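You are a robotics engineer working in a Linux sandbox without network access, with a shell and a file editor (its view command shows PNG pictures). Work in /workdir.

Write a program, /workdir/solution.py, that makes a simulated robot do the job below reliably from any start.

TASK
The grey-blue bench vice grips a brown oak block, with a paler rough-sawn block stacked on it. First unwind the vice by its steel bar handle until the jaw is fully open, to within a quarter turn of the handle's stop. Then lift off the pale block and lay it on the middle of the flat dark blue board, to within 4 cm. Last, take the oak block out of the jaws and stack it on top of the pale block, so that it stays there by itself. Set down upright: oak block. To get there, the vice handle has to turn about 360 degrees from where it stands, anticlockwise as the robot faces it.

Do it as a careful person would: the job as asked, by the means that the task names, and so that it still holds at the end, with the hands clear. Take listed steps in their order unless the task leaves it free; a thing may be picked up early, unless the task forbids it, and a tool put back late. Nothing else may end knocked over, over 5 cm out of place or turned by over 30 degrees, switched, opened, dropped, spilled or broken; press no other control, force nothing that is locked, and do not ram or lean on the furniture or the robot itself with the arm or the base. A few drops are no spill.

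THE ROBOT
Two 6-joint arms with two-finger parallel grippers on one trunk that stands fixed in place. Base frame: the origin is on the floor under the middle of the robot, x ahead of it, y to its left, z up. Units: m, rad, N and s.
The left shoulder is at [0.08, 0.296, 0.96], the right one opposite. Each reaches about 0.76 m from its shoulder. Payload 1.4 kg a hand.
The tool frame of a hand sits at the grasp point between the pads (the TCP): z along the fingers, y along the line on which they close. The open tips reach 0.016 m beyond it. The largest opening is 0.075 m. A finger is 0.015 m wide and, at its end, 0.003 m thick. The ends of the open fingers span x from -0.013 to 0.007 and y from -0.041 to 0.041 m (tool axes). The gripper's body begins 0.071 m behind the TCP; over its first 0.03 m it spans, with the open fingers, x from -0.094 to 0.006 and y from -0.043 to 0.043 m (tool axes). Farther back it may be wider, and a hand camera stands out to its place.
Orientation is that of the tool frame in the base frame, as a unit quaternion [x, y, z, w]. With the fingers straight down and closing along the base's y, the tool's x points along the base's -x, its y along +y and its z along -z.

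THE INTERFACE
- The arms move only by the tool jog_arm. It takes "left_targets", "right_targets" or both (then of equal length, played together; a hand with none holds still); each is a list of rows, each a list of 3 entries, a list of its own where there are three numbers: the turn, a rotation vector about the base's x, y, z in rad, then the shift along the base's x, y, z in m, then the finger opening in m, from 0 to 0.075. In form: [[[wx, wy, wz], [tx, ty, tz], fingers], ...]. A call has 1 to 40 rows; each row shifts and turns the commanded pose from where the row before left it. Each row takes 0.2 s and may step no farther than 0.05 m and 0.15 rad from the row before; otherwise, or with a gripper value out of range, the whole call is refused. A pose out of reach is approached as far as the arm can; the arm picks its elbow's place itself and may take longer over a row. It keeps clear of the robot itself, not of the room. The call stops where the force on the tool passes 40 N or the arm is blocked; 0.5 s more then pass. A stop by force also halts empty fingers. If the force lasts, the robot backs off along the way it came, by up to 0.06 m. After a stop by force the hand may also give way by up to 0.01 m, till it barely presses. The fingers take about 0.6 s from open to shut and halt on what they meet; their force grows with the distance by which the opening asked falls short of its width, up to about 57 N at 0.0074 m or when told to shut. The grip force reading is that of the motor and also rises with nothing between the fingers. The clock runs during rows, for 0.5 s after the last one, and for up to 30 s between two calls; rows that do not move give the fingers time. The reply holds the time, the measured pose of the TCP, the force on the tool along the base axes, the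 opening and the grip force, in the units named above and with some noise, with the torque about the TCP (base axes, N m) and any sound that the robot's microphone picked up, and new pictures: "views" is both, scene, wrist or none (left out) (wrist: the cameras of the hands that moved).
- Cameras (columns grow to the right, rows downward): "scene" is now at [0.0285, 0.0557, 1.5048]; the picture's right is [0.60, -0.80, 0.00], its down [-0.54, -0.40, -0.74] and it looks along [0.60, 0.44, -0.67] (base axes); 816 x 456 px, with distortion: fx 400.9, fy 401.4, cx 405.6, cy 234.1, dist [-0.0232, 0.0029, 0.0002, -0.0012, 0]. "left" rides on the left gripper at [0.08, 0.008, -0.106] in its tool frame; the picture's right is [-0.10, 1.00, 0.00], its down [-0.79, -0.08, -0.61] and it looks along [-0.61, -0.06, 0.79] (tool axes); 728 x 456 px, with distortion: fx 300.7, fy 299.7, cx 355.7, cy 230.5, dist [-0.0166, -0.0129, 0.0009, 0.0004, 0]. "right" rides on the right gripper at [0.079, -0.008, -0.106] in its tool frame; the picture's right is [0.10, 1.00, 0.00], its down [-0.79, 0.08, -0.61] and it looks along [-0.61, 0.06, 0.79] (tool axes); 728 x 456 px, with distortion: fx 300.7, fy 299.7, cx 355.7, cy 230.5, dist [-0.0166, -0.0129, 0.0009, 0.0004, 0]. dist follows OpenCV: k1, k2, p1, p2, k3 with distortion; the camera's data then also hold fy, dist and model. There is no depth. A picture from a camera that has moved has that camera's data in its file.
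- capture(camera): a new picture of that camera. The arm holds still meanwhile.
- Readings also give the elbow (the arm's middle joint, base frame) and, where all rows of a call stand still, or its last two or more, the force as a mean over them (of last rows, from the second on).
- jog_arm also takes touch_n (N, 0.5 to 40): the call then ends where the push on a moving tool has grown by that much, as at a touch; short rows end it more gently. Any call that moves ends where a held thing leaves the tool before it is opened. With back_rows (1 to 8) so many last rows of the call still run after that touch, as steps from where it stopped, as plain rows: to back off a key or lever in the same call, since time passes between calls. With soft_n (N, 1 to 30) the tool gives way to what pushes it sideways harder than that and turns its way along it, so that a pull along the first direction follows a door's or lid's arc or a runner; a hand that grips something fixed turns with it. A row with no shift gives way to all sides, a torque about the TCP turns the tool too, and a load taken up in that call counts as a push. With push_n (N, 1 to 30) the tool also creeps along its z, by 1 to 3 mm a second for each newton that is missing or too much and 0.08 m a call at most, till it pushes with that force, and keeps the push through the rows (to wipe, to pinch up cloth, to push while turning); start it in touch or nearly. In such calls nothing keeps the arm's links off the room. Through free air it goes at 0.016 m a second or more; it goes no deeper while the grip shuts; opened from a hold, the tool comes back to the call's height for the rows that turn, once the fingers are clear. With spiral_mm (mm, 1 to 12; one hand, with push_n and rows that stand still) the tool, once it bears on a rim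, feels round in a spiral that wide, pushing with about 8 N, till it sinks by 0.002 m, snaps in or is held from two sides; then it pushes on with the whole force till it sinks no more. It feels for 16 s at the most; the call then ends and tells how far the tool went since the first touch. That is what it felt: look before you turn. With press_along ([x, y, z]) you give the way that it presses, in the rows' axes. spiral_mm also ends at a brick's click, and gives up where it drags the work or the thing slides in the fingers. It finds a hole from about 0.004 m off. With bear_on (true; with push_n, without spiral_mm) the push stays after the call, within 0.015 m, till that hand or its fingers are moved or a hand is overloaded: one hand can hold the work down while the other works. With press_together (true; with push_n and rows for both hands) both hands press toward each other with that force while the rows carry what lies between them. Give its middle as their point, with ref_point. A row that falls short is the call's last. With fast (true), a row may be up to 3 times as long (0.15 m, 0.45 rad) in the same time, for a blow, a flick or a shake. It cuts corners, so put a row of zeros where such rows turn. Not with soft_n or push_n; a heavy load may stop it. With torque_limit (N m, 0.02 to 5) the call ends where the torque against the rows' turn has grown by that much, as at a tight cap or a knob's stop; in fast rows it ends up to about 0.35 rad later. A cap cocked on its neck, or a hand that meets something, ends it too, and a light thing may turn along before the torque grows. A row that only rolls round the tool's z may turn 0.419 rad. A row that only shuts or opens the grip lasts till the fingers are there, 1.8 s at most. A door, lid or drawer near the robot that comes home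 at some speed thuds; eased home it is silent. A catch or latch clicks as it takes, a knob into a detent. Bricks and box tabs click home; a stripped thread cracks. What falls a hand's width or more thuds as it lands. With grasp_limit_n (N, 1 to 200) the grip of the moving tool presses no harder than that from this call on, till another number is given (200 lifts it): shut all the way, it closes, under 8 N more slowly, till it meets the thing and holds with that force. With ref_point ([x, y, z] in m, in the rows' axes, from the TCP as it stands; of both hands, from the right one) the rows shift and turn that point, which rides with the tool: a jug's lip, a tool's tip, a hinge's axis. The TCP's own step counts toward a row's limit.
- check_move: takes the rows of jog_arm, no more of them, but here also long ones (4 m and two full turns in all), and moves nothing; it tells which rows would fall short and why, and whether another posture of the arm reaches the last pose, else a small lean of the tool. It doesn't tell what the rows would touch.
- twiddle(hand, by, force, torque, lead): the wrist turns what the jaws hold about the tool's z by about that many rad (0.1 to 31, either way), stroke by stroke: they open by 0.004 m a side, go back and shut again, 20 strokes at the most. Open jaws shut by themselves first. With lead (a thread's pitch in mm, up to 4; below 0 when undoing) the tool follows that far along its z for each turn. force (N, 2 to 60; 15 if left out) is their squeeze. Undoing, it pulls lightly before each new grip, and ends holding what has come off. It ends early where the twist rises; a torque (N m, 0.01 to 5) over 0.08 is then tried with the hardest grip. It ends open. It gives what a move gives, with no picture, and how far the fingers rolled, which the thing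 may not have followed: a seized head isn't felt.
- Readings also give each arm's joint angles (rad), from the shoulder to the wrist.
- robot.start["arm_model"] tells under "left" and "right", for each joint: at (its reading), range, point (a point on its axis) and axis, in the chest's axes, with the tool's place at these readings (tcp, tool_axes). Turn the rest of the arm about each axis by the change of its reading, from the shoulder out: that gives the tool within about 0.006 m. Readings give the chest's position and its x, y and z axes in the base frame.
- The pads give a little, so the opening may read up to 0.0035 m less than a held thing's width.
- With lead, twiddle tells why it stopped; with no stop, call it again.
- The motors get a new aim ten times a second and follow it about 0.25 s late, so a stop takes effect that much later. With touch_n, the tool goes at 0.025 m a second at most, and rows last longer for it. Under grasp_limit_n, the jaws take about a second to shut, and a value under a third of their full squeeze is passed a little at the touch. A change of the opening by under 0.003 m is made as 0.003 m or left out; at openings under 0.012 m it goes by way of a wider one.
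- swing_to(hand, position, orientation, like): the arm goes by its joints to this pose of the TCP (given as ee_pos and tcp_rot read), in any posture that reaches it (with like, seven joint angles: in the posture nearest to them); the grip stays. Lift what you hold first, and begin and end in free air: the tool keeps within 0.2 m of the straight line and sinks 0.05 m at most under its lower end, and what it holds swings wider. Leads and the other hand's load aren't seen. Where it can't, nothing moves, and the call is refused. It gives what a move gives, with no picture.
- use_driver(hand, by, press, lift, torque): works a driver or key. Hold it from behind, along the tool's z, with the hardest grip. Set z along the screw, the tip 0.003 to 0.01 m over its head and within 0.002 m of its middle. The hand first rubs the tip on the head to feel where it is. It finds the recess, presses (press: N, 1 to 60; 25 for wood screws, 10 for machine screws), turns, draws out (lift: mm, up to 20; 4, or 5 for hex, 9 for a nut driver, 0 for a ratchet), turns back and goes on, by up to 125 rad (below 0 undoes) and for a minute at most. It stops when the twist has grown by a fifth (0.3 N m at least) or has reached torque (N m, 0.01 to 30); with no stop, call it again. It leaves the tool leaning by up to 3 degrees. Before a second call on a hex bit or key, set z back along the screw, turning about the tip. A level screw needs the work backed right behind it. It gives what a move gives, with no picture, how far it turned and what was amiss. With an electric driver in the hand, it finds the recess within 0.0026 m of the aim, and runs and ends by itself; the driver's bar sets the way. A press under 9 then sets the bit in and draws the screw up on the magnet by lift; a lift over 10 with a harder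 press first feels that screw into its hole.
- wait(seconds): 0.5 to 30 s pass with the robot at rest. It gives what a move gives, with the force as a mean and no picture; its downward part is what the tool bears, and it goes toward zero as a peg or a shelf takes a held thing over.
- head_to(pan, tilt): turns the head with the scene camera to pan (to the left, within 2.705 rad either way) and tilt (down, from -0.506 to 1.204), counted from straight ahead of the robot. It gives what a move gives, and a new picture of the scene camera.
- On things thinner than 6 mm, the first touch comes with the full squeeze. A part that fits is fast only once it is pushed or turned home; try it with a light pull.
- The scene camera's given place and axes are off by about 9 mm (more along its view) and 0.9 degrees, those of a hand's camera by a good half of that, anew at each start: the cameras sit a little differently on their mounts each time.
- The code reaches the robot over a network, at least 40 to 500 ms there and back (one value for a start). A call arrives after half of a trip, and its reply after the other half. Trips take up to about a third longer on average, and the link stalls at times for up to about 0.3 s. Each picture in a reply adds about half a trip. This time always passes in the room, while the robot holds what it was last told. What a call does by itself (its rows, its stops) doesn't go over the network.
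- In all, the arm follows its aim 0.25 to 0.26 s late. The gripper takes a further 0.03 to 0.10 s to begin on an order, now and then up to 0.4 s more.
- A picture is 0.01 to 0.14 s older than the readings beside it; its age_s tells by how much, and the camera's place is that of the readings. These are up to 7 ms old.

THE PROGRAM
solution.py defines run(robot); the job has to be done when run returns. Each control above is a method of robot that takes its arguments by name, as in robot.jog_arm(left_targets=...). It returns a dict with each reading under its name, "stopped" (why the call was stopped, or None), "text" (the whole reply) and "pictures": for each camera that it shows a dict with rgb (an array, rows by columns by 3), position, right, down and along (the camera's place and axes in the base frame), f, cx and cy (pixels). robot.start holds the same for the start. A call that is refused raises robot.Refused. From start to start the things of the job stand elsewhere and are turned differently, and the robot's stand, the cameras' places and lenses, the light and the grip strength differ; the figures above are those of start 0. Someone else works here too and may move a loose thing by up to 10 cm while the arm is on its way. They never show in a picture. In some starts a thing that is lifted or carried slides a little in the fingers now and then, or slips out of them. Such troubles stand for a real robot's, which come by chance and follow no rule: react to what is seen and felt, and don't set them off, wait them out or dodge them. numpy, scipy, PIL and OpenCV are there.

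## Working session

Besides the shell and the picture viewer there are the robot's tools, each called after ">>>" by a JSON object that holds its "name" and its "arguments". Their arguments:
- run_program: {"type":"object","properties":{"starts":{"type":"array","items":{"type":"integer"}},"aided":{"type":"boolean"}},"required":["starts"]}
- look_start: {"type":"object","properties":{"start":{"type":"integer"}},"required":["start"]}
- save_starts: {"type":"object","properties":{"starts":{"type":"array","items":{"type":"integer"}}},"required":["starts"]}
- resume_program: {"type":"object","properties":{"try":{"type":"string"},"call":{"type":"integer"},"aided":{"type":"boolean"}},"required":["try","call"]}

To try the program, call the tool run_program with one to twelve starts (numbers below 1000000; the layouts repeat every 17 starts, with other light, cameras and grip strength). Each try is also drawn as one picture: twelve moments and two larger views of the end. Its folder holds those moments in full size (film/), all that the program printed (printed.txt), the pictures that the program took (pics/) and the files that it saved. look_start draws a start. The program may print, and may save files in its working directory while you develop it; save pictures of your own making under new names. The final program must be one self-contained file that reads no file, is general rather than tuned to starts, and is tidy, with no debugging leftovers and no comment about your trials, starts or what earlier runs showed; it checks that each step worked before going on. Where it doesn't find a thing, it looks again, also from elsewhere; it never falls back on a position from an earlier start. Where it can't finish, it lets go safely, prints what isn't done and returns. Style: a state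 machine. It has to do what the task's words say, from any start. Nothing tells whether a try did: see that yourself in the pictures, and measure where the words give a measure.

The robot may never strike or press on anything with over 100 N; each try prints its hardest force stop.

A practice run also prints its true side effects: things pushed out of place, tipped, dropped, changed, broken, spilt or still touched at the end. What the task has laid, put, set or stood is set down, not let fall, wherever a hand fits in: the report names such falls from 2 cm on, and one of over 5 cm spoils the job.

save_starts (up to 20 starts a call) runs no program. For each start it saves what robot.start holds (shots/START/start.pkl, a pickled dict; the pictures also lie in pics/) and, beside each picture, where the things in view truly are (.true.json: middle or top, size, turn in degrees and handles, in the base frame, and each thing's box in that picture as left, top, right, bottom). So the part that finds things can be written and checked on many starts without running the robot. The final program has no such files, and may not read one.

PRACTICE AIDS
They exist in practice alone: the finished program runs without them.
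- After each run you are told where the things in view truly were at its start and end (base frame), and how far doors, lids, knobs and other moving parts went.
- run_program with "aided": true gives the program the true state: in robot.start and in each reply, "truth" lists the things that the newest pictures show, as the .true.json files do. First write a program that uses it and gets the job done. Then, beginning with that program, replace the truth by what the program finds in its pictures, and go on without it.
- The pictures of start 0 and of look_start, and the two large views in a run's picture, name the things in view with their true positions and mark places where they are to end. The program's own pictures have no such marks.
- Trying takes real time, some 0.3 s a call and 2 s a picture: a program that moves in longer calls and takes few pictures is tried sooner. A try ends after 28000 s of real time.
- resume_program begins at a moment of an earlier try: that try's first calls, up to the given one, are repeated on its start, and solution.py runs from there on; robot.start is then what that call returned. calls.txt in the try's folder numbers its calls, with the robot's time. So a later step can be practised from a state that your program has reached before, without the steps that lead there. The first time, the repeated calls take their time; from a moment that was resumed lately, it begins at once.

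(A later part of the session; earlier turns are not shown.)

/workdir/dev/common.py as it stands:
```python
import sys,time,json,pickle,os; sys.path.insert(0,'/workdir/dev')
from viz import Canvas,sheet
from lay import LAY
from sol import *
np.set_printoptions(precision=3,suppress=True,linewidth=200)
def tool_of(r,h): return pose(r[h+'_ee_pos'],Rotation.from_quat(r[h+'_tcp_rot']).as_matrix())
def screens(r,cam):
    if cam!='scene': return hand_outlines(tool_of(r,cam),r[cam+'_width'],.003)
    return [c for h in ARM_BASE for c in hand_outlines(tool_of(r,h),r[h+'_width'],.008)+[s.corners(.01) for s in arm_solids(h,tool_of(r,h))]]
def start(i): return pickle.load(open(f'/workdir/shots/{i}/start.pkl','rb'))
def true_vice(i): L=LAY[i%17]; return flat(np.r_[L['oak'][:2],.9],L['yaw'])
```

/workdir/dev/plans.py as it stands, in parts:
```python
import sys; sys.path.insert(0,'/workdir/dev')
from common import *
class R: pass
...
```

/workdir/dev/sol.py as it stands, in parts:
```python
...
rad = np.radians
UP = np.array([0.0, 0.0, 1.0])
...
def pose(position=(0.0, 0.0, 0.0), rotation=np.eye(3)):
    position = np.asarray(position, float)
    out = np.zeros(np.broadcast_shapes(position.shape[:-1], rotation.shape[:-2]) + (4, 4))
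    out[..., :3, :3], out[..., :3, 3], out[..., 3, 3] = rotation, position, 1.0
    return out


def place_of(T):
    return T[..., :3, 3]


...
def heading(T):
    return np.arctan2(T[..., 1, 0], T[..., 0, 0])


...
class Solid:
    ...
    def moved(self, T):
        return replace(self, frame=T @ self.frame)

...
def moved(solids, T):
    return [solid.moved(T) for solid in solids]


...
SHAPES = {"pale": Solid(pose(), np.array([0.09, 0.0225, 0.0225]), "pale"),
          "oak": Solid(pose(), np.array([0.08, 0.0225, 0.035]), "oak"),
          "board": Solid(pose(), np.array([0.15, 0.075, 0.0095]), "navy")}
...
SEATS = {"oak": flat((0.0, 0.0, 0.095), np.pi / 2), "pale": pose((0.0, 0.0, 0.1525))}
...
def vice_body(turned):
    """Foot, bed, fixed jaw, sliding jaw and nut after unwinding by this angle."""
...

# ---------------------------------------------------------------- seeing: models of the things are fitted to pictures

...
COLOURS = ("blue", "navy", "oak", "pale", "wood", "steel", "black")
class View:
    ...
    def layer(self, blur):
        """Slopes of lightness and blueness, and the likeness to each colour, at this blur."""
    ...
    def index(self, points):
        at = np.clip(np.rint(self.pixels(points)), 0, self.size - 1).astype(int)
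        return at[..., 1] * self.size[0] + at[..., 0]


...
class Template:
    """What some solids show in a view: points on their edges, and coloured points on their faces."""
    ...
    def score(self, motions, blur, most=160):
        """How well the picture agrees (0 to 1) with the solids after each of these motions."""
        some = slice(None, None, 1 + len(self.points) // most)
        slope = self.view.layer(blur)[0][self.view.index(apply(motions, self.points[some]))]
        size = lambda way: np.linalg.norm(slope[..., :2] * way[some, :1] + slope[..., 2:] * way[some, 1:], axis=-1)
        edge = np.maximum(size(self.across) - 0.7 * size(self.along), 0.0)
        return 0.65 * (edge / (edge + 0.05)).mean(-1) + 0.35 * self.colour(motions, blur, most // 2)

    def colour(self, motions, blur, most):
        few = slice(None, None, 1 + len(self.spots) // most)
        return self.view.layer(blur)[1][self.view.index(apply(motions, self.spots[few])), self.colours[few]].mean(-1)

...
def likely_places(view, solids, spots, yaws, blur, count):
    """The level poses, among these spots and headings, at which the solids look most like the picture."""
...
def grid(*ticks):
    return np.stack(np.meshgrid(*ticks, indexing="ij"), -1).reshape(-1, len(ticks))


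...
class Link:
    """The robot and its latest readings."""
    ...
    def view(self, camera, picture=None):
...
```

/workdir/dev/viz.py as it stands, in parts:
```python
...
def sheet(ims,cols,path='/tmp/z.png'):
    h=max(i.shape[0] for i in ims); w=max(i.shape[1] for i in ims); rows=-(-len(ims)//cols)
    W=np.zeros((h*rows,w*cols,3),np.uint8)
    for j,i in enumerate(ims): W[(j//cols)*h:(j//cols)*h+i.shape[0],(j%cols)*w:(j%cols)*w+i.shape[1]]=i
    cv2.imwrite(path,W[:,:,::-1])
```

```bash
cd /workdir && head -c 24000 runs/005_start0/printed.txt | cut -c1-260; ls runs/005_start0
```

```text
== SURVEY
      truth pale[0.559, 0.177, 1.052]y135t0 oak[0.56, 0.178, 0.995]y135t0 board[0.625, 0.434, 0.909]y172t0 h360.2
      fit v0 find_vice  moved=[-52.  22. -26.] [ 0.2 -0.  -3.1] found=0.36 col=0.51 n=342 merit=0.18
      fit v0 find_vice  moved=[ 10.  28. -27.] [-0.   0.  -7.6] found=0.40 col=0.55 n=333 merit=0.21
      fit v0 find_vice  moved=[ 42.  10. -38.] [-0.   0.   3.9] found=0.28 col=0.58 n=326 merit=0.15
      fit v0 find_vice  moved=[-98.   3.  96.] [ 0.2 -0.1 15.2] found=0.78 col=0.77 n=271 merit=0.57
      fit v0 find_vice  moved=[-2. -0.  2.] [ 0.2 -0.   0. ] found=0.77 col=0.76 n=272 merit=0.56
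  #1 jog_arm survey/park/travel l n=24 t=10.1 p=[0.204  0.582  1.2695] e=[ 0.  0. -2.] [ 0. -0. -0.] w=0.075 g=0.1 F=[0.4, -2.3, -8.2] M=[0.12, -0.07, 0.07] m=77
  #2 jog_arm survey/park/travel r n=17 t=14.3 p=[ 0.3525 -0.4222  1.2653] e=[ 1.  1. -6.] [0. 1. 0.] w=0.075 g=0.2 F=[0.3, 1.3, -3.3] M=[0.0, -0.03, -0.01] m=77
  #3 head_to survey/face_bench/look
      truth pale[0.559, 0.177, 1.052]y135t0 oak[0.56, 0.178, 0.995]y135t0 board[0.625, 0.434, 0.909]y172t0 h360.2
      fit v1 refit_vice  moved=[-0. -1. -1.] [-0.3  0.7 -0.3] found=0.67 col=0.77 n=671 merit=0.50
      fit v1 recognise board [0.6284 0.4406 0.9056] y171.7 t0.2 -true=[ 3.  7. -3.] moved=[ 0. -3. -1.] [ 0.2 -0.1  1.7] found=0.98 col=0.70 n=154 merit=0.63
      fit v1 recognise board [0.7081 0.4292 0.9054] y171.5 t0.4 -true=[83. -5. -4.] moved=[-5.  0. -1.] [ 0.1 -0.3  1.5] found=0.56 col=0.61 n=146 merit=0.31
      fit v1 recognise board [0.6198 0.4178 0.9074] y154.2 t0.9 -true=[ -5. -16.  -2.] moved=[-1. 10.  1.] [-0.4 -0.8 14.2] found=0.28 col=0.61 n=147 merit=0.15
      fit v1 recognise board [0.7409 0.4135 0.9064] y163.4 t0.3 -true=[116. -20.  -3.] moved=[-0. -1. -0.] [ 0.  -0.3  3.4] found=0.31 col=0.57 n=133 merit=0.16
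      fit v1 recognise board [0.6278 0.4398 0.9065] y-7.6 t0.5 -true=[ 3.  6. -3.] moved=[-0. -4.  0.] [  0.4   0.2 -27.6] found=0.99 col=0.70 n=155 merit=0.63
      fit v1 recognise board [0.6731 0.4003 0.9066] y131.1 t0.1 -true=[ 48. -34.  -2.] moved=[ 3. -1.  0.] [-0.1 -0.1  1.1] found=0.16 col=0.65 n=114 merit=0.09
   -> UNWIND cpu=7.2 turned=0 slant=0 lbias=[0. 0. 0.][0. 0. 0.] rbias=[0. 0. 0.][0. 0. 0.]
== UNWIND
  #4 jog_arm _run_code/unwind/travel r n=24 t=26.0 p=[0.4139 0.0315 0.9543] e=[-1. -2.  2.] [-0.  0.  0.] w=0.075 g=0.1 F=[-3.8, -4.7, 4.3] M=[0.01, -0.06, 0.08] m=16
  #5 capture _run_code/unwind/take_bearings
      truth pale[0.559, 0.177, 1.052]y135t0 oak[0.56, 0.178, 0.995]y135t0 board[0.625, 0.434, 0.909]y172t0 h360.2
      fit v2 take_bearings  moved=[ 7. -1.  5.] [-1.2 -0.9 -0.1] found=0.69 col=0.81 n=767 merit=0.55
  #6 jog_arm _run_code/unwind/move r n=2 t=28.2 p=[0.4283 0.0465 0.9571] e=[-1. -1.  5.] [ 1. -0. -0.] w=0.075 g=0.1 F=[-3.4, -2.0, 0.6] M=[0.08, -0.06, 0.01] m=30
  #7 jog_arm unwind/settle/hold r n=2 t=29.4 p=[0.428  0.047  0.9519] e=[-1. -1.  0.] [-0. -0.  0.] w=0.075 g=0.1 F=[-2.4, -2.0, 1.9] M=[0.07, -0.05, 0.0] m=30
  #8 jog_arm _run_code/unwind/move r n=3 t=30.9 p=[0.4503 0.0683 0.9526] e=[ 0. -0.  1.] [-0. -0.  0.] w=0.075 g=0.2 F=[-3.0, -2.4, 1.3] M=[0.07, -0.03, 0.07] m=41
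  #9 jog_arm _run_code/unwind/hold r n=1 t=32.3 p=[0.4507 0.0686 0.9484] e=[ 0. -0. -3.] [-0.  1.  0.] w=0.0256 g=56.6 F=[-3.5, -2.5, 1.7] M=[0.11, -0.04, -0.06] m=41
  #10 jog_arm _run_module_as_main/_run_code/unwind r n=35 t=40.1 p=[0.4402 0.0735 0.9498] e=[-7.  8. -2.] [0. 1. 2.] w=0.0253 g=56.8 F=[-4.1, -0.5, 2.3] M=[0.16, 0.09, -0.05] m=30
  #11 jog_arm _run_code/unwind/let_go r n=2 t=41.4 p=[0.4393 0.0742 0.9503] e=[-1.  1.  0.] [0. 0. 0.] w=0.0253 g=57.5 F=[-2.0, -1.3, -0.8] M=[-0.06, 0.1, -0.03] m=32
  #12 jog_arm unwind/let_go/hold r n=1 t=42.7 p=[0.4398 0.0732 0.9503] e=[-0. -0.  0.] [ 0.  0. -0.] w=0.0748 g=0.1 F=[-1.0, -0.6, 0.0] M=[0.02, -0.01, 0.03] m=32
  #13 jog_arm unwind/let_go/move r n=5 t=44.5 p=[0.407  0.0382 0.9447] e=[ 1.  1. -5.] [-1.  1.  0.] w=0.0748 g=0.1 F=[2.3, 1.4, -2.5] M=[-0.05, 0.08, 0.01] m=12
   -> UNWIND cpu=2.6 turned=194 slant=194 lbias=[0. 0. 0.][0. 0. 0.] rbias=[ 7. -1.  5.][-1.2 -0.9 -0.1]
== UNWIND
  #14 jog_arm _run_code/unwind/travel r n=32 t=53.8 p=[0.4096 0.0282 0.9521] e=[-2. -2.  0.] [-1. -0. -0.] w=0.0748 g=0.2 F=[-2.2, -2.0, 4.2] M=[-0.1, 0.1, -0.01] m=28
  #15 capture _run_code/unwind/take_bearings
      truth pale[0.559, 0.177, 1.052]y135t0 oak[0.56, 0.178, 0.995]y135t0 board[0.625, 0.434, 0.909]y172t0 h167.2
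      fit v3 take_bearings  moved=[ 1.  2. -0.] [ 1.7 -0.7  0.1] found=0.60 col=0.85 n=762 merit=0.50
  #16 jog_arm _run_code/unwind/move r n=2 t=56.0 p=[0.4239 0.0426 0.952 ] e=[-2. -1.  0.] [-0. -0.  0.] w=0.0748 g=0.0 F=[-3.6, -3.1, 4.0] M=[-0.14, 0.04, 0.02] m=26
  #17 jog_arm _run_code/unwind/move r n=3 t=57.5 p=[0.4457 0.0632 0.9558] e=[-1. -2.  4.] [ 0. -1.  0.] w=0.0748 g=0.0 F=[-3.6, -4.0, 1.6] M=[0.03, -0.11, 0.08] m=37
  #18 jog_arm unwind/settle/hold r n=2 t=58.7 p=[0.4468 0.065  0.9519] e=[ 0. -0.  0.] [-0. -0.  0.] w=0.0748 g=0.0 F=[-2.5, -2.2, 1.4] M=[-0.01, -0.05, 0.02] m=37
  #19 jog_arm _run_code/unwind/hold r n=1 t=60.1 p=[0.4471 0.0658 0.9502] e=[ 0.  1. -2.] [-0.  0. -0.] w=0.026 g=57.3 F=[-2.5, -1.8, 2.4] M=[-0.58, 0.32, -0.19] m=37
  #20 jog_arm _run_module_as_main/_run_code/unwind r n=32 t=67.3 p=[0.4396 0.0681 0.9513] e=[-4.  6. -1.] [1. 2. 1.] w=0.0253 g=56.7 F=[-1.9, -1.2, 6.0] M=[-0.36, 0.92, 0.29] m=22
  #21 jog_arm _run_code/unwind/let_go r n=2 t=68.5 p=[0.4389 0.0692 0.9515] e=[-1.  1.  0.] [0. 0. 0.] w=0.0253 g=57.1 F=[-1.2, -0.8, 0.7] M=[0.06, 0.07, 0.0] m=26
  #22 jog_arm unwind/let_go/hold r n=1 t=69.9 p=[0.4389 0.0689 0.9515] e=[-1.  1.  0.] [0. 0. 0.] w=0.075 g=0.1 F=[-0.1, -0.3, -0.5] M=[0.01, 0.02, 0.07] m=26
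  #23 jog_arm unwind/let_go/move r n=5 t=71.7 p=[0.4078 0.0332 0.9468] e=[ 3.  1. -5.] [-1.  1.  0.] w=0.075 g=0.1 F=[2.2, 2.6, -3.8] M=[-0.03, 0.05, 0.02] m=6
   -> UNWIND cpu=2.6 turned=373 slant=373 lbias=[0. 0. 0.][0. 0. 0.] rbias=[9. 0. 4.][ 0.5 -1.6  0. ]
== UNWIND
  #24 jog_arm _run_code/unwind/travel r n=32 t=80.9 p=[0.4078 0.0256 0.95  ] e=[-0. -1. -2.] [-1. -0. -0.] w=0.075 g=0.1 F=[-3.2, -2.7, 4.4] M=[-0.1, -0.01, -0.04] m=17
  #25 capture _run_code/unwind/take_bearings
      truth pale[0.559, 0.177, 1.052]y135t0 oak[0.56, 0.178, 0.995]y135t0 board[0.625, 0.434, 0.909]y172t0 h0.0
      fit v4 take_bearings  moved=[ 4. -1.  3.] [-1.6  0.2  0.8] found=0.50 col=0.75 n=783 merit=0.37
  #26 jog_arm _run_code/unwind/move r n=4 t=83.4 p=[0.4208 0.0406 0.9558] e=[-2. -1.  4.] [ 0. -1. -0.] w=0.075 g=0.1 F=[-2.8, -1.3, 1.6] M=[0.0, -0.11, -0.08] m=29
  #27 jog_arm unwind/settle/hold r n=2 t=84.6 p=[0.4219 0.0412 0.9521] e=[-1. -0.  0.] [-0.  0. -0.] w=0.075 g=0.0 F=[-2.5, -0.7, 0.8] M=[0.01, -0.1, -0.07] m=29
  #28 jog_arm _run_code/unwind/move r n=3 t=86.0 p=[0.444  0.0606 0.953 ] e=[ 0. -2.  1.] [-0. -0.  0.] w=0.075 g=0.0 F=[-3.7, -3.5, 2.4] M=[-0.01, -0.12, 0.07] m=40
  #29 jog_arm _run_code/unwind/hold r n=1 t=87.4 p=[0.4444 0.0608 0.9462] e=[ 0. -2. -6.] [-1.  1.  0.] w=0.0232 g=57.5 F=[-1.2, -2.0, 1.0] M=[0.16, -0.1, 0.02] m=40
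  #30 jog_arm _run_module_as_main/_run_code/unwind r n=35 t=89.0 p=[0.4488 0.0565 0.9461] e=[ 8. -2. -6.] [-119. -116.    2.] w=0.0114 g=57.3 F=[0.5, 1.1, -0.5] M=[0.56, 0.96, -0.12] m=28
      !! stopped in row 4 (right hand): the torque grew by the amount asked; the commanded pose is now the measured one ['stopped in row 4 (right hand): the torque grew by the amount asked; the commanded pose is now the measured one']
  #31 jog_arm _run_code/unwind/let_go r n=2 t=90.2 p=[0.4488 0.0566 0.9461] e=[0. 0. 0.] [0. 0. 0.] w=0.0115 g=56.7 F=[1.2, 0.4, -1.4] M=[0.79, 0.72, -0.09] m=45
  #32 jog_arm unwind/let_go/hold r n=1 t=91.7 p=[0.4485 0.0569 0.943 ] e=[-0.  0. -3.] [-4. -4.  0.] w=0.075 g=0.0 F=[2.9, 1.5, -3.4] M=[-0.01, 0.15, -0.08] m=45
  #33 jog_arm unwind/let_go/move r n=5 t=93.4 p=[0.411  0.0266 0.9444] e=[-2.  5. -3.] [-4. -4.  1.] w=0.075 g=0.1 F=[3.4, 3.5, -4.5] M=[-0.04, 0.17, -0.03] m=28
   -> ASSESS cpu=2.5 turned=361 slant=361 lbias=[0. 0. 0.][0. 0. 0.] rbias=[13. -0.  7.][-1.1 -1.4  0.8]
== ASSESS
  #34 jog_arm assess/park/travel r n=25 t=100.9 p=[ 0.3365 -0.418   1.2642] e=[-2.  5. -0.] [-5.  3.  4.] w=0.075 g=0.1 F=[0.7, 1.5, -1.9] M=[0.01, -0.09, 0.0] m=77
  #35 capture _run_module_as_main/_run_code/assess
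      truth pale[0.559, 0.177, 1.052]y135t0 oak[0.56, 0.178, 0.995]y135t0 board[0.625, 0.434, 0.909]y172t0 h0.0
      fit v5 recognise board [0.6279 0.4405 0.906 ] y-8.2 t0.2 -true=[ 3.  6. -3.] moved=[ 0.  1. -0.] [ 0.1 -0.1 -0.6] found=0.99 col=0.70 n=154 merit=0.63
      fit v5 recognise oak [0.5612 0.1797 0.9928] y135.1 t0.4 -true=[ 1.  2. -2.] moved=[1. 1. 1.] [ 0.4 -0.1  0.2] found=0.93 col=0.85 n=73 merit=0.65
      fit v5 recognise pale [0.5627 0.1787 1.0487] y45.5 t0.7 -true=[ 4.  2. -3.] moved=[ 2.  0. -1.] [ 0.2 -0.6  0.6] found=0.94 col=0.78 n=112 merit=0.64
   -> PICK cpu=10.8 turned=361 slant=361 lbias=[0. 0. 0.][0. 0. 0.] rbias=[13. -0.  7.][-1.1 -1.4  0.8]
   MOVE pale right aside d=0.045 h=0.004 pitch=20 goal=[0.3699 0.3697 0.9194] y75
== PICK
  #36 jog_arm _run_code/pick/travel r n=23 t=116.1 p=[0.4654 0.0853 1.0936] e=[-3.  2.  8.] [-4. -4.  3.] w=0.075 g=0.1 F=[1.5, 2.4, 2.7] M=[-0.1, 0.14, -0.09] m=92
  #37 capture _run_module_as_main/_run_code/pick
      truth pale[0.559, 0.177, 1.052]y135t0 oak[0.56, 0.178, 0.995]y135t0 board[0.625, 0.434, 0.909]y172t0 h0.0
      fit v6 recognise pale [0.5632 0.179  1.0485] y45.3 t0.4 -true=[ 4.  2. -3.] moved=[ 1.  0. -0.] [-0.1 -0.4 -0.2] found=0.90 col=0.80 n=80 merit=0.61
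  #38 capture _run_code/pick/take_bearings
      truth pale[0.559, 0.177, 1.052]y135t0 oak[0.56, 0.178, 0.995]y135t0 board[0.625, 0.434, 0.909]y172t0 h0.0
      fit v7 take_bearings  moved=[-8.  7.  1.] [0.4 0.4 0.8] found=0.63 col=0.69 n=418 merit=0.42
      fit v7 take_bearings pale [0.5632 0.1858 1.0585] y46.5 t1.2 -true=[4. 9. 7.] moved=[-3. -1.  1.] [-0.1  0.1 -0.7] found=0.68 col=0.45 n=89 merit=0.26
  #39 jog_arm _run_code/pick/move r n=1 t=118.7 p=[0.4638 0.0869 1.0884] e=[-1.  4.  2.] [-5. -3.  3.] w=0.075 g=0.0 F=[6.3, 4.5, 3.5] M=[-0.02, -0.04, 0.08] m=94
  #40 jog_arm pick/settle/hold r n=2 t=120.0 p=[0.462  0.0855 1.08  ] e=[-3.  3. -6.] [-2. -0.  1.] w=0.075 g=0.0 F=[3.7, 4.3, 2.2] M=[-0.03, 0.06, 0.03] m=94
  #41 jog_arm pick/settle/hold r n=2 t=121.1 p=[0.4628 0.0841 1.0812] e=[-2.  1. -5.] [-1. -0.  1.] w=0.075 g=0.1 F=[-0.9, -0.7, -1.6] M=[0.04, -0.05, 0.05] m=94
  #42 jog_arm pick/settle/hold r n=2 t=122.4 p=[0.4648 0.083  1.0867] e=[0. 0. 1.] [-1. -0.  0.] w=0.075 g=0.1 F=[0.5, 1.1, -1.9] M=[0.05, -0.03, 0.05] m=94
  #43 jog_arm pick/grip/move r n=10 t=125.2 p=[0.5268 0.1428 1.068 ] e=[-1. -3. 14.] [-0. -1.  0.] w=0.075 g=0.1 F=[-7.8, -8.4, -4.1] M=[0.04, -0.07, 0.04] m=36
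  #44 jog_arm grip/settle/hold r n=2 t=126.4 p=[0.528  0.1455 1.058 ] e=[ 0. -0.  4.] [-0.  0. -0.] w=0.075 g=0.1 F=[-6.7, -7.4, -3.1] M=[0.06, -0.06, 0.09] m=36
  #45 jog_arm grip/settle/hold r n=2 t=127.6 p=[0.5281 0.1457 1.0583] e=[ 0. -0.  5.] [-0.  0. -0.] w=0.075 g=0.0 F=[-1.1, -1.2, 1.2] M=[-0.03, 0.0, 0.05] m=36
  #46 jog_arm grip/settle/hold r n=2 t=128.8 p=[0.5281 0.1455 1.0506] e=[ 0. -0. -3.] [-1. -0. -0.] w=0.075 g=0.1 F=[0.8, 0.4, 1.3] M=[-0.06, 0.05, 0.0] m=36
  #47 jog_arm grip/settle/hold r n=2 t=130.0 p=[0.5281 0.1456 1.0505] e=[ 0. -0. -3.] [-1. -0. -0.] w=0.075 g=0.1 F=[-5.2, -3.9, -1.7] M=[0.04, 0.0, 0.04] m=36
  #48 jog_arm pick/grip/hold r n=1 t=131.7 p=[0.5289 0.1448 1.0513] e=[ 1. -1. -2.] [-1. -0. -0.] w=0.0447 g=57.1 F=[-5.3, -5.1, 0.4] M=[0.06, -0.1, -0.01] m=36
  #49 jog_arm _run_code/pick/hold r n=4 t=133.3 p=[0.5291 0.1463 1.0535] e=[ 1.  0. -0.] [-0. -0. -0.] w=0.0447 g=56.4 F=[4.3, 3.6, 0.0] M=[-0.12, 0.11, 0.04] m=36
  #50 jog_arm _run_code/pick/move r n=6 t=135.3 p=[0.5288 0.1463 1.0861] e=[1. 0. 2.] [ 0. -1. -0.] w=0.0447 g=56.9 F=[-11.5, -11.1, -8.2] M=[0.06, -0.02, 0.01] m=22
   -> CARRY cpu=0.8 turned=361 slant=361 lbias=[0. 0. 0.][0. 0. 0.] rbias=[6. 6. 9.][-0.7 -1.   1.6]
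== CARRY
  #51 jog_arm _run_module_as_main/_run_code/carry r n=34 t=143.1 p=[0.3607 0.324  0.9524] e=[ 3. -2. -1.] [ 2. -2. -1.] w=0.0447 g=56.8 F=[-4.3, -10.7, -1.6] M=[-0.15, 0.1, -0.03] m=24
  #52 jog_arm carry/settle/hold r n=2 t=144.3 p=[0.3589 0.3284 0.9592] e=[1. 2. 6.] [ 1. -2.  0.] w=0.0447 g=57.0 F=[-4.0, -8.9, -2.2] M=[0.0, 0.03, -0.02] m=24
  #53 jog_arm carry/settle/hold r n=2 t=145.5 p=[0.3584 0.3272 0.9543] e=[0. 1. 1.] [ 0. -2.  0.] w=0.0447 g=57.2 F=[-4.6, -9.0, -2.6] M=[-0.01, 0.04, -0.04] m=24
  #54 jog_arm carry/settle/hold r n=2 t=146.7 p=[0.3585 0.3266 0.9536] e=[0. 0. 0.] [ 0. -2.  0.] w=0.0447 g=56.7 F=[-1.9, -5.7, -2.1] M=[-0.02, -0.05, 0.02] m=24
  #55 capture _run_module_as_main/_run_code/carry
      truth pale[0.372, 0.368, 0.95]y164t1 oak[0.56, 0.178, 0.995]y135t0 board[0.625, 0.434, 0.909]y172t0 h0.0
      fit v8 see_held pale [0.3724 0.3702 0.9495] y74.1 t2.0 -true=[ 0.  2. -0.] moved=[ 2.  0. -1.] [ 0.  -0.1 -0.9] found=0.93 col=0.61 n=47 merit=0.43
   -> PLACE cpu=0.4 turned=361 slant=361 lbias=[0. 0. 0.][0. 0. 0.] rbias=[6. 6. 9.][-0.7 -1.   1.6]
== PLACE
  #56 jog_arm _run_code/place/move r n=1 t=148.3 p=[0.3573 0.3258 0.9518] e=[ 1. -0. -2.] [-0. -2. -0.] w=0.0447 g=57.4 F=[-6.6, -12.2, -3.6] M=[0.05, -0.06, -0.08] m=24
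  #57 jog_arm _run_code/place/move r n=7 t=150.6 p=[0.3574 0.3281 0.9305] e=[1. 2. 6.] [ 0. -2. -0.] w=0.0447 g=56.9 F=[-4.0, -7.7, -0.2] M=[-0.19, 0.1, -0.01] m=31
  #58 jog_arm place/set_down/hold r n=5 t=152.3 p=[0.3581 0.3288 0.931 ] e=[1. 3. 7.] [ 1. -2. -0.] w=0.0445 g=56.4 F=[-0.5, -1.0, 2.7] M=[-0.26, 0.15, 0.0] m=31
  #59 jog_arm place/set_down/move r n=3 t=153.7 p=[0.3578 0.3305 0.9305] e=[ 1.  4. 14.] [ 2. -3. -0.] w=0.0445 g=55.6 F=[3.1, 3.4, 6.8] M=[-0.52, 0.29, 0.04] m=32
  #60 capture _run_module_as_main/_run_code/place
      truth pale[0.371, 0.371, 0.925]y166t2 oak[0.56, 0.178, 0.995]y135t0 board[0.625, 0.434, 0.909]y172t0 h0.0
      fit v9 see_held pale [0.3723 0.3779 0.9196] y75.1 t0.2 -true=[ 1.  7. -5.] moved=[1. 4. 0.] [-0.  -0.2  0.4] found=0.68 col=0.60 n=48 merit=0.31
  #61 jog_arm _run_code/place/let_go r n=2 t=155.5 p=[0.3548 0.3313 0.934 ] e=[-3.  1.  3.] [-2. -5.  3.] w=0.0445 g=56.5 F=[-0.1, 0.7, -0.2] M=[0.03, 0.06, -0.07] m=33
  #62 jog_arm place/let_go/hold r n=1 t=157.5 p=[0.3552 0.331  0.9338] e=[-3.  1.  3.] [-2. -5.  3.] w=0.0745 g=0.1 F=[-0.7, 0.2, -0.5] M=[-0.05, -0.03, 0.02] m=33
  #63 jog_arm place/let_go/move r n=10 t=160.3 p=[0.3306 0.248  0.9541] e=[-4.  5. -5.] [-3. -5.  3.] w=0.0745 g=0.1 F=[2.5, 4.9, 0.5] M=[-0.08, 0.08, -0.05] m=110
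   -> ASSESS cpu=0.2 turned=361 slant=361 lbias=[0. 0. 0.][0. 0. 0.] rbias=[6. 6. 9.][-0.7 -1.   1.6]
== ASSESS
  #64 jog_arm assess/park/travel r n=29 t=168.7 p=[ 0.3449 -0.4237  1.2652] e=[-1.  6.  2.] [-5.  3.  4.] w=0.0745 g=0.0 F=[-1.5, 0.8, -5.4] M=[0.02, -0.11, 0.03] m=77
  #65 capture _run_module_as_main/_run_code/assess
      truth pale[0.367, 0.372, 0.922]y169t0 oak[0.56, 0.178, 0.995]y135t0 board[0.625, 0.434, 0.909]y172t0 h0.0
      fit v10 recognise board [0.6284 0.4406 0.9056] y-8.3 t0.3 -true=[ 3.  7. -3.] moved=[ 0.  0. -0.] [ 0.2 -0.1 -0. ] found=1.00 col=0.70 n=154 merit=0.64
      fit v10 recognise oak [0.5606 0.1795 0.9936] y135.0 t0.6 -true=[ 1.  2. -1.] moved=[-1. -0.  1.] [ 0.5 -0.2 -0.1] found=0.95 col=0.87 n=93 merit=0.72
      fit v10 recognise pale [0.3682 0.3752 0.919 ] y79.6 t0.6 -true=[ 1.  3. -3.] moved=[-4. -3. -1.] [ 0.4 -0.2  4.5] found=0.78 col=0.65 n=110 merit=0.45
   -> PICK cpu=7.9 turned=361 slant=361 lbias=[0. 0. 0.][0. 0. 0.] rbias=[6. 6. 9.][-0.7 -1.   1.6]
   MOVE pale left lay d=0.000 h=0.004 pitch=45 goal=[0.6284 0.4406 0.9376] y0
== PICK
  #66 jog_arm _run_code/pick/travel l n=18 t=179.6 p=[0.3599 0.3115 0.9886] e=[ 3. -1.  2.] [-0. -1. -0.] w=0.075 g=0.1 F=[1.5, 0.8, 1.7] M=[-0.09, 0.08, -0.04] m=28
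  #67 capture _run_module_as_main/_run_code/pick
      truth pale[0.367, 0.372, 0.922]y169t0 oak[0.56, 0.178, 0.995]y135t0 board[0.625, 0.434, 0.909]y172t0 h0.0
      fit v11 recognise pale [0.3686 0.3761 0.9191] y79.3 t0.1 -true=[ 2.  4. -3.] moved=[0. 1. 0.] [-0.  -0.1 -0.3] found=0.69 col=0.50 n=33 merit=0.24
   -> ASSESS cpu=0.2 turned=361 slant=361 lbias=[0. 0. 0.][0. 0. 0.] rbias=[6. 6. 9.][-0.7 -1.   1.6]
== ASSESS
  #68 jog_arm assess/park/travel l n=18 t=184.6 p=[0.2048 0.582  1.265 ] e=[ 1.  0. -7.] [-1.  0.  0.] w=0.075 g=0.1 F=[0.9, -3.0, -5.5] M=[-0.04, -0.03, 0.09] m=77
  #69 capture _run_module_as_main/_run_code/assess
      truth pale[0.367, 0.372, 0.922]y169t0 oak[0.56, 0.178, 0.995]y135t0 board[0.625, 0.434, 0.909]y172t0 h0.0
      fit v12 recognise board [0.6286 0.4408 0.9054] y-8.2 t0.2 -true=[ 4.  7. -4.] moved=[ 0.  0. -0.] [ 0.2 -0.1  0.1] found=0.99 col=0.70 n=154 merit=0.63
      fit v12 recognise oak [0.5602 0.1794 0.9939] y135.0 t0.6 -true=[ 0.  1. -1.] moved=[-0. -0.  0.] [ 0.6 -0.2  0. ] found=0.95 col=0.87 n=93 merit=0.72
      fit v12 recognise pale [0.3681 0.3753 0.9188] y79.7 t0.5 -true=[ 1.  3. -3.] moved=[-0.  0. -0.] [ 0.4 -0.3  0.1] found=0.77 col=0.65 n=110 merit=0.44
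   -> PICK cpu=5.5 turned=361 slant=361 lbias=[0. 0. 0.][0. 0. 0.] rbias=[6. 6. 9.][-0.7 -1.   1.6]
   MOVE pale left lay d=0.000 h=0.004 pitch=45 goal=[0.6286 0.4408 0.9374] y0
== PICK
  #70 jog_arm _run_code/pick/travel l n=18 t=194.9 p=[0.3594 0.3123 0.9893] e=[ 3. -0.  3.] [-1. -1. -0.] w=0.075 g=0.1 F=[0.7, -0.3, 2.3] M=[-0.08, -0.02, -0.02] m=28
  #71 capture _run_module_as_main/_run_code/pick
      truth pale[0.367, 0.372, 0.922]y169t0 oak[0.56, 0.178, 0.995]y135t0 board[0.625, 0.434, 0.909]y172t0 h0.0
      fit v13 recognise pale [0.3685 0.3762 0.9189] y79.5 t0.1 -true=[ 1.  4. -3.] moved=[0. 1. 0.] [-0.  -0.1 -0.2] found=0.69 col=0.51 n=34 merit=0.24
   -> ASSESS cpu=0.2 turned=361 slant=361 lbias=[0. 0. 0.][0. 0. 0.] rbias=[6. 6. 9.][-0.7 -1.   1.6]
== ASSESS
  #72 jog_arm assess/park/travel l n=18 t=200.0 p=[0.2051 0.5819 1.2658] e=[ 2. -0. -6.] [-1.  0.  0.] w=0.075 g=0.1 F=[1.4, -0.6, -3.8] M=[-0.03, 0.0, 0.05] m=77
  #73 capture _run_module_as_main/_run_code/assess
      truth pale[0.367, 0.372, 0.922]y169t0 oak[0.56, 0.178, 0.995]y135t0 board[0.625, 0.434, 0.909]y172t0 h0.0
      fit v14 recognise board [0.6286 0.4409 0.9053] y-8.3 t0.2 -true=[ 4.  7. -4.] moved=[ 0.  0. -0.] [ 0.2 -0.1 -0.1] found=0.99 col=0.71 n=154 merit=0.64
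      fit v14 recognise oak [0.56   0.1794 0.9942] y135.2 t0.6 -true=[-0.  1. -1.] moved=[-0. -0.  0.] [ 0.6 -0.2  0.1] found=0.94 col=0.88 n=94 merit=0.71
      fit v14 recognise pale [0.3683 0.3756 0.9186] y79.6 t0.6 -true=[ 1.  4. -3.] moved=[ 0.  0. -0.] [ 0.5 -0.3 -0. ] found=0.80 col=0.65 n=110 merit=0.46
   -> PICK cpu=5.9 turned=361 slant=361 lbias=[0. 0. 0.][0. 0. 0.] rbias=[6. 6. 9.][-0.7 -1.   1.6]
   MOVE pale left lay d=0.000 h=0.004 pitch=45 goal=[0.6286 0.4409 0.9373] y0
== PICK
  #74 jog_arm _run_code/pick/travel l n=18 t=210.8 p=[0.3602 0.3131 0.9897] e=[3. 0. 3.] [-1. -1. -0.] w=0.075 g=0.1 F=[1.1, -0.6, 1.6] M=[-0.04, 0.03, 0.0] m=29
  #75 capture _run_module_as_main/_run_code/pick
      truth pale[0.367, 0.372, 0.922]y169t0 oak[0.56, 0.178, 0.995]y135t0 board[0.625, 0.434, 0.909]y172t0 h0.0
      fit v15 recognise pale [0.3687 0.3763 0.9188] y79.3 t0.1 -true=[ 2.  4. -3.] moved=[0. 1. 0.] [-0.1 -0.1 -0.3] found=0.70 col=0.50 n=36 merit=0.24
   -> ASSESS cpu=0.2 turned=361 slant=361 lbias=[0. 0. 0.][0. 0. 0.] rbias=[6. 6. 9.][-0.7 -1.   1.6]
== ASSESS
  #76 jog_arm assess/park/travel l n=18 t=215.9 p=[0.2054 0.5836 1.2683] e=[ 2.  2. -3.] [-1.  0. -0.] w=0.075 g=0.0 F=[2.1, 0.4, 5.1] M=[-0.2, 0.04, 0.09] m=77
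  #77 capture _run_module_as_main/_run_code/assess
      truth pale[0.367, 0.372, 0.922]y169t0 oak[0.56, 0.178, 0.995]y135t0 board[0.625, 0.434, 0.909]y172t0 h0.0
      fit v16 recognise board [0.6288 0.4409 0.9052] y-8.3 t0.2 -true=[ 4.  7. -4.] moved=[ 0.  0. -0.] [ 0.2 -0.1  0. ] found=0.99 col=0.70 n=154 merit=0.63
      fit v16 recognise oak [0.5597 0.1792 0.9945] y135.2 t0.6 -true=[-0.  1. -1.] moved=[-0. -0.  0.] [ 0.6 -0.2 -0. ] found=0.94 col=0.87 n=94 merit=0.71
      fit v16 recognise pale [0.3684 0.3756 0.9185] y79.6 t0.6 -true=[ 1.  4. -3.] moved=[ 0.  0. -0.] [ 0.6 -0.3 -0. ] found=0.76 col=0.66 n=110 merit=0.44
   -> PICK cpu=5.7 turned=361 slant=361 lbias=[0. 0. 0.][0. 0. 0.] rbias=[6. 6. 9.][-0.7 -1.   1.6]
   MOVE pale left lay d=0.000 h=0.004 pitch=45 goal=[0.6288 0.4409 0.9372] y0
== PICK
  #78 jog_arm _run_code/pick/travel l n=18 t=226.4 p=[0.3588 0.3122 0.9894] e=[ 2. -1.  3.] [-1. -1. -0.] w=0.075 g=0.0 F=[0.5, 0.7, 0.6] M=[-0.11, 0.0, -0.03] m=29
  #79 capture _run_module_as_main/_run_code/pick
      truth pale[0.367, 0.372, 0.922]y169t0 oak[0.56, 0.178, 0.995]y135t0 board[0.625, 0.434, 0.909]y172t0 h0.0
      fit v17 recognise pale [0.3689 0.3763 0.9186] y79.3 t0.1 -true=[ 2.  4. -3.] moved=[1. 1. 0.] [-0.  -0.1 -0.4] found=0.70 col=0.48 n=34 merit=0.23
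   -> ASSESS cpu=0.2 turned=361 slant=361 lbias=[0. 0. 0.][0. 0. 0.] rbias=[6. 6. 9.][-0.7 -1.   1.6]
== ASSESS
  #80 jog_arm assess/park/travel l n=18 t=231.4 p=[0.2056 0.5821 1.267 ] e=[ 2.  0. -5.] [-1.  0.  0.] w=0.075 g=0.0 F=[0.9, 1.5, 4.1] M=[-0.16, -0.01, -0.01] m=77
  #81 capture _run_module_as_main/_run_code/assess
      truth pale[0.367, 0.372, 0.922]y169t0 oak[0.56, 0.178, 0.995]y135t0 board[0.625, 0.434, 0.909]y172t0 h0.0
      fit v18 recognise board [0.6288 0.4412 0.905 ] y-8.3 t0.3 -true=[ 4.  7. -4.] moved=[ 0.  0. -0.] [ 0.1 -0.2 -0. ] found=0.97 col=0.70 n=154 merit=0.63
      fit v18 recognise oak [0.5595 0.1792 0.9947] y135.1 t0.6 -true=[-0.  1. -0.] moved=[-0.  0.  0.] [ 0.6 -0.2 -0.1] found=0.95 col=0.87 n=94 merit=0.72
      fit v18 recognise pale [0.3685 0.3755 0.9183] y79.6 t0.5 -true=[ 1.  3. -4.] moved=[ 0. -0. -0.] [ 0.4 -0.4 -0. ] found=0.81 col=0.66 n=110 merit=0.46
   -> PICK cpu=5.5 turned=361 slant=361 lbias=[0. 0. 0.][0. 0. 0.] rbias=[6. 6. 9.][-0.7 -1.   1.6]
   MOVE pale left lay d=0.000 h=0.004 pitch=45 goal=[0.6288 0.4412 0.937 ] y0
== PICK
  #82 jog_arm _run_code/pick/travel l n=18 t=241.9 p=[0.3599 0.3129 0.9894] e=[3. 0. 3.] [-1. -1. -0.] w=0.075 g=0.0 F=[2.6, 0.8, 3.0] M=[-0.12, 0.05, -0.05] m=29
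  #83 capture _run_module_as_main/_run_code/pick
      truth pale[0.367, 0.372, 0.922]y169t0 oak[0.56, 0.178, 0.995]y135t0 board[0.625, 0.434, 0.909]y172t0 h0.0
      fit v19 recognise pale [0.3689 0.3763 0.9185] y79.2 t0.1 -true=[ 2.  4. -4.] moved=[0. 1. 0.] [-0.1 -0.1 -0.4] found=0.68 col=0.50 n=36 merit=0.24
   -> ASSESS cpu=0.2 turned=361 slant=361 lbias=[0. 0. 0.][0. 0. 0.] rbias=[6. 6. 9.][-0.7 -1.   1.6]
== ASSESS
  #84 jog_arm assess/park/travel l n=18 t=246.9 p=[0.2053 0.5826 1.2672] e=[ 2.  1. -4.] [-1.  0.  0.] w=0.075 g=0.1 F=[1.5, -1.9, -4.8] M=[0.01, -0.04, 0.08] m=77
  #85 capture _run_module_as_main/_run_code/assess
      truth pale[0.367, 0.372, 0.922]y169t0 oak[0.56, 0.178, 0.995]y135t0 board[0.625, 0.434, 0.909]y172t0 h0.0
      fit v20 recognise board [0.6289 0.4412 0.905 ] y-8.3 t0.2 -true=[ 4.  7. -4.] moved=[ 0. -0. -0.] [ 0.2 -0.2  0. ] found=0.95 col=0.70 n=154 merit=0.61
      fit v20 recognise oak [0.5595 0.1792 0.9947] y135.1 t0.6 -true=[-1.  1. -0.] moved=[-0. -0.  0.] [ 0.6 -0.2 -0.1] found=0.95 col=0.87 n=94 merit=0.71
      fit v20 recognise pale [0.3686 0.3755 0.9181] y79.6 t0.5 -true=[ 2.  3. -4.] moved=[ 0.  0. -0.] [ 0.3 -0.4 -0. ] found=0.79 col=0.65 n=110 merit=0.45
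   -> PICK cpu=5.7 turned=361 slant=361 lbias=[0. 0. 0.][0. 0. 0.] rbias=[6. 6. 9.][-0.7 -1.   1.6]
   MOVE pale left lay d=0.000 h=0.004 pitch=45 goal=[0.6289 0.4412 0.937 ] y0
== PICK
  #86 jog_arm _run_code/pick/travel l n=18 t=257.4 p=[0.3593 0.3113 0.9883] e=[ 2. -2.  3.] [-1. -1.  0.] w=0.075 g=0.0 F=[3.1, -0.5, 1.5] M=[-0.04, -0.01, -0.03] m=29
  #87 capture _run_module_as_main/_run_code/pick
      truth pale[0.367, 0.372, 0.922]y169t0 oak[0.56, 0.178, 0.995]y135t0 board[0.625, 0.434, 0.909]y172t0 h0.0
      fit v21 recognise pale [0.3691 0.3764 0.9183] y79.1 t0.1 -true=[ 2.  4. -4.] moved=[1. 1. 0.] [-0.1
calls.txt
film
film.png
log.pkl
pics
printed.txt
solution.py
```

View /workdir/runs/005_start0/film.png

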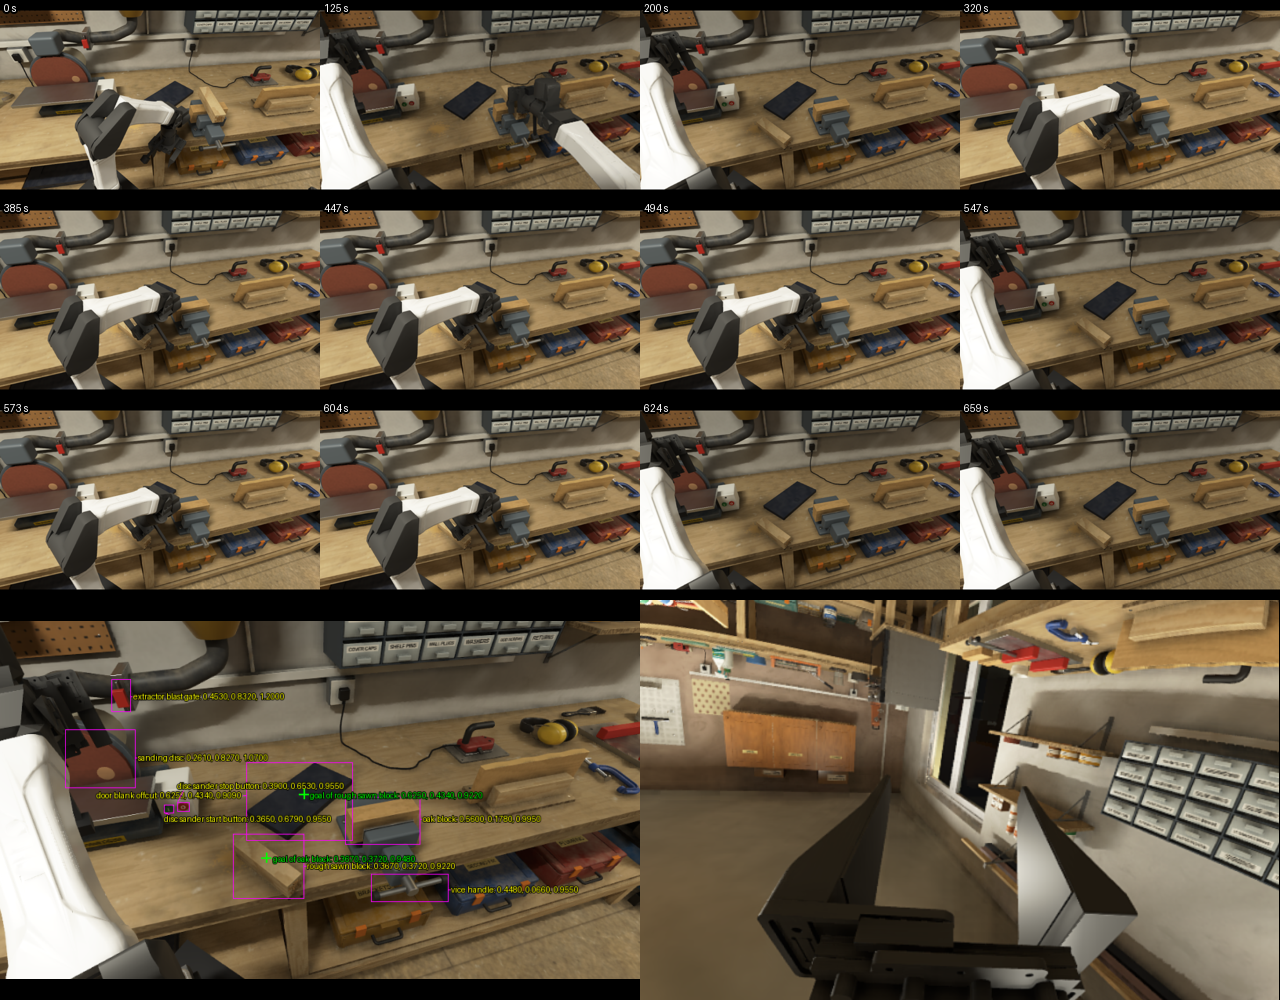

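View /tmp/z.png

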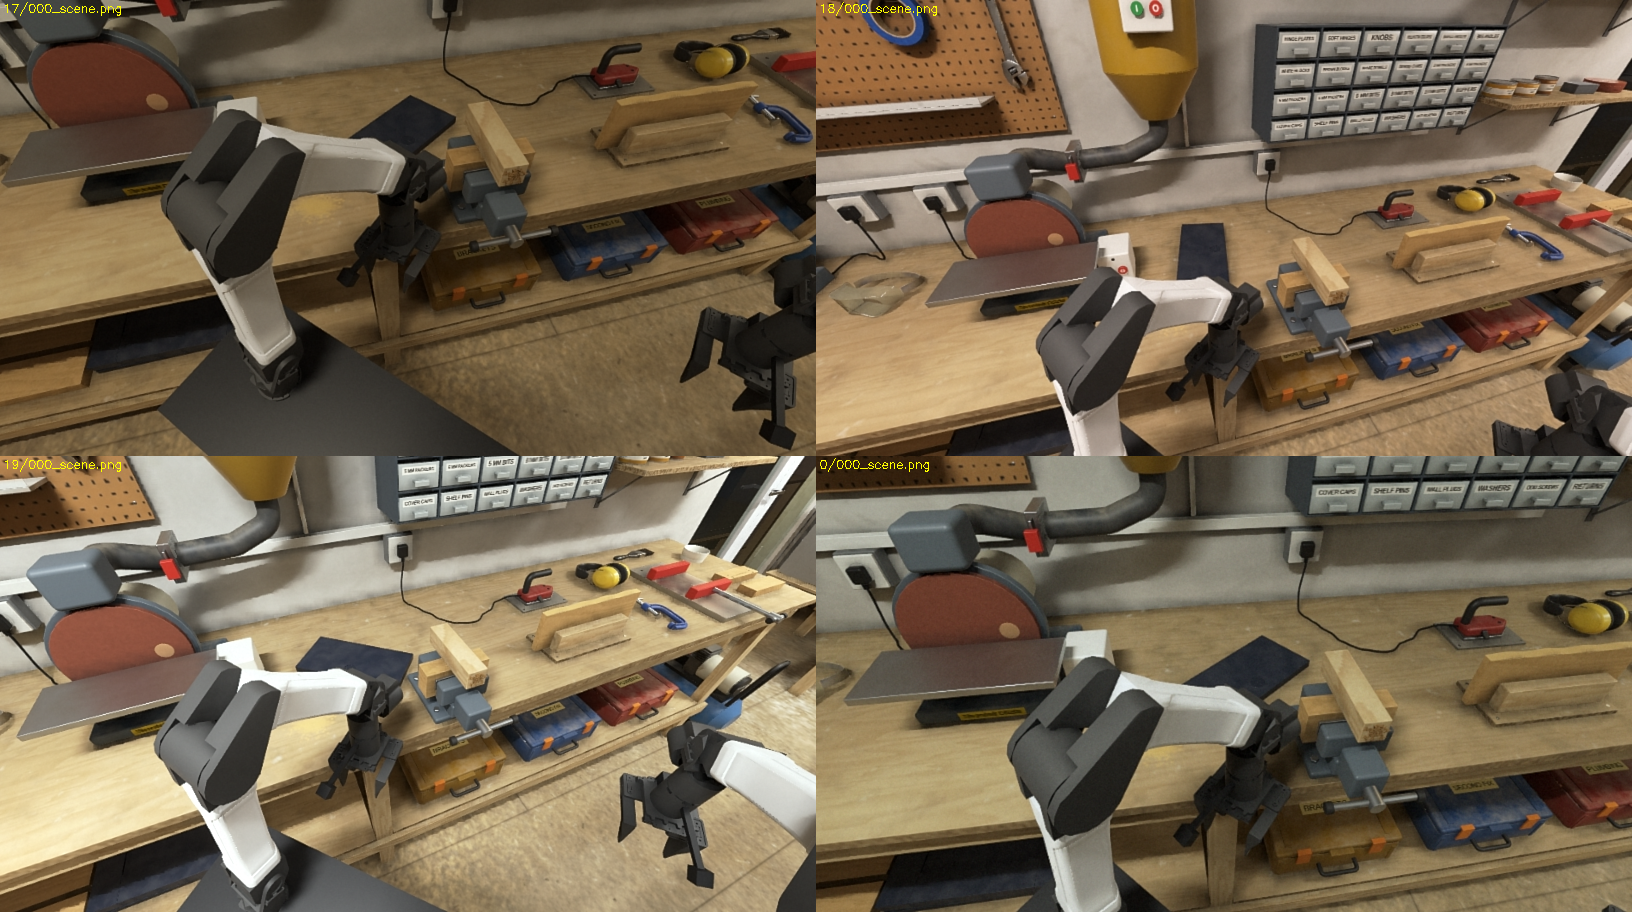

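```bash
cd /workdir && cat > /tmp/fv2.py <<'E'
import sys; sys.path.insert(0,'/workdir/dev')
from plans import *
ims=[]
for i in map(int,sys.argv[1:]):
    r=R(); r.start=start(i); link=Link(r); pic=r.start['pictures']['scene']; view=link.view('scene',pic)
    solids = vice_body(0.0) + [SHAPES[name].moved(seat) for name, seat in SEATS.items()]
    V=true_vice(i)
    T=Template(view,moved(solids,V),anywhere=True)
    sh=pose(grid(np.arange(-.03,.031,.004),np.arange(-.03,.031,.004),[0.]))
    for blur in (2,3,4):
        s=T.score(sh,blur,90); print(i,blur,'true',s.max().round(3),place_of(sh[s.argmax()]),'col',T.colour(sh[s.argmax()],blur,200).round(2),end=' | ')
        spots = grid(np.arange(0.3, 1.05, 0.012), np.arange(-0.7, 0.7, 0.012), (0.9,))
        blueness = view.layer(4)[1][view.index(spots + 0.05 * UP), COLOURS.index("blue")]
        for g in likely_places(view, solids, spots[blueness > 0.15], rad(np.arange(-90, 91, 15)), blur, 4):
            print((place_of(g-V)[:2]*1000).round(),np.degrees(heading(g)).round(),Template(view,moved(solids,g),anywhere=True).score(pose(),blur,90).round(3),end='; ')
        print()
    c=view.layer(1)[1].reshape(view.size[1],view.size[0],-1)
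    ims+= [(np.dstack([c[...,2],c[...,3],c[...,0]])*255).astype(np.uint8)]
sheet(ims,2)
E
python /tmp/fv2.py 17 0 18 19
```

```text
17 2 true 0.486 [-0.002  0.006  0.   ] col 0.61 | [  52. -278.] -45.0 0.458; [-8. 10.] 45.0 0.447; [  64. -302.] -45.0 0.481; [   4. -254.] -30.0 0.464; 
17 3 true 0.475 [-0.002  0.006  0.   ] col 0.61 | [  52. -278.] -45.0 0.486; [   4. -254.] -30.0 0.497; [ -32. -170.] 75.0 0.46; [-8. 10.] 45.0 0.451; 
17 4 true 0.462 [-0.002  0.01   0.   ] col 0.59 | [  40. -266.] -45.0 0.504; [   4. -254.] -30.0 0.524; [ -32. -170.] 75.0 0.479; [-8. 10.] 45.0 0.449; 
0 2 true 0.484 [-0.002 -0.002  0.   ] col 0.61 | [  52. -278.] -45.0 0.437; [ 4. -2.] 45.0 0.432; [  28. -254.] -30.0 0.449; [   4. -242.] -30.0 0.427; 
0 3 true 0.485 [-0.002 -0.002  0.   ] col 0.61 | [  52. -278.] -45.0 0.444; [  16. -254.] -30.0 0.421; [ 4. -2.] 45.0 0.45; [ -56. -110.] -75.0 0.423; 
0 4 true 0.474 [-0.002 -0.002  0.   ] col 0.6 | [  16. -254.] -30.0 0.452; [  52. -278.] -45.0 0.469; [ 4. -2.] 45.0 0.454; [ -56. -110.] -75.0 0.43; 
18 2 true 0.596 [-0.006 -0.01   0.   ] col 0.64 | [ -7. -14.] 45.0 0.519; [  53. -278.] -45.0 0.471; [  77. -302.] -45.0 0.456; [  17. -254.] -30.0 0.386; 
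18 3 true 0.587 [-0.006 -0.01   0.   ] col 0.64 | [ -7. -14.] 45.0 0.526; [  53. -278.] -45.0 0.482; [  17. -254.] -30.0 0.418; [ 5. 10.] 60.0 0.415; 
18 4 true 0.562 [-0.006 -0.01   0.   ] col 0.63 | [ -7. -26.] 30.0 0.517; [ 5. -2.] 45.0 0.5; [  53. -266.] -45.0 0.477; [   5. -242.] -30.0 0.462; 
19 2 true 0.552 [0.01  0.014 0.   ] col 0.64 | [ 5. 10.] 45.0 0.511; [  53. -266.] -45.0 0.458; [ -31. -158.] 75.0 0.419; [  17. -230.] -15.0 0.417; 
19 3 true 0.534 [0.01  0.014 0.   ] col 0.63 | [ 5. 10.] 45.0 0.505; [  53. -266.] -45.0 0.494; [  17. -242.] -30.0 0.447; [ -55. -146.] 60.0 0.383; 
19 4 true 0.518 [0.006 0.006 0.   ] col 0.62 | [17. 10.] 45.0 0.5; [  41. -254.] -45.0 0.515; [  65. -266.] -45.0 0.484; [-7. -2.] 45.0 0.482; 
```

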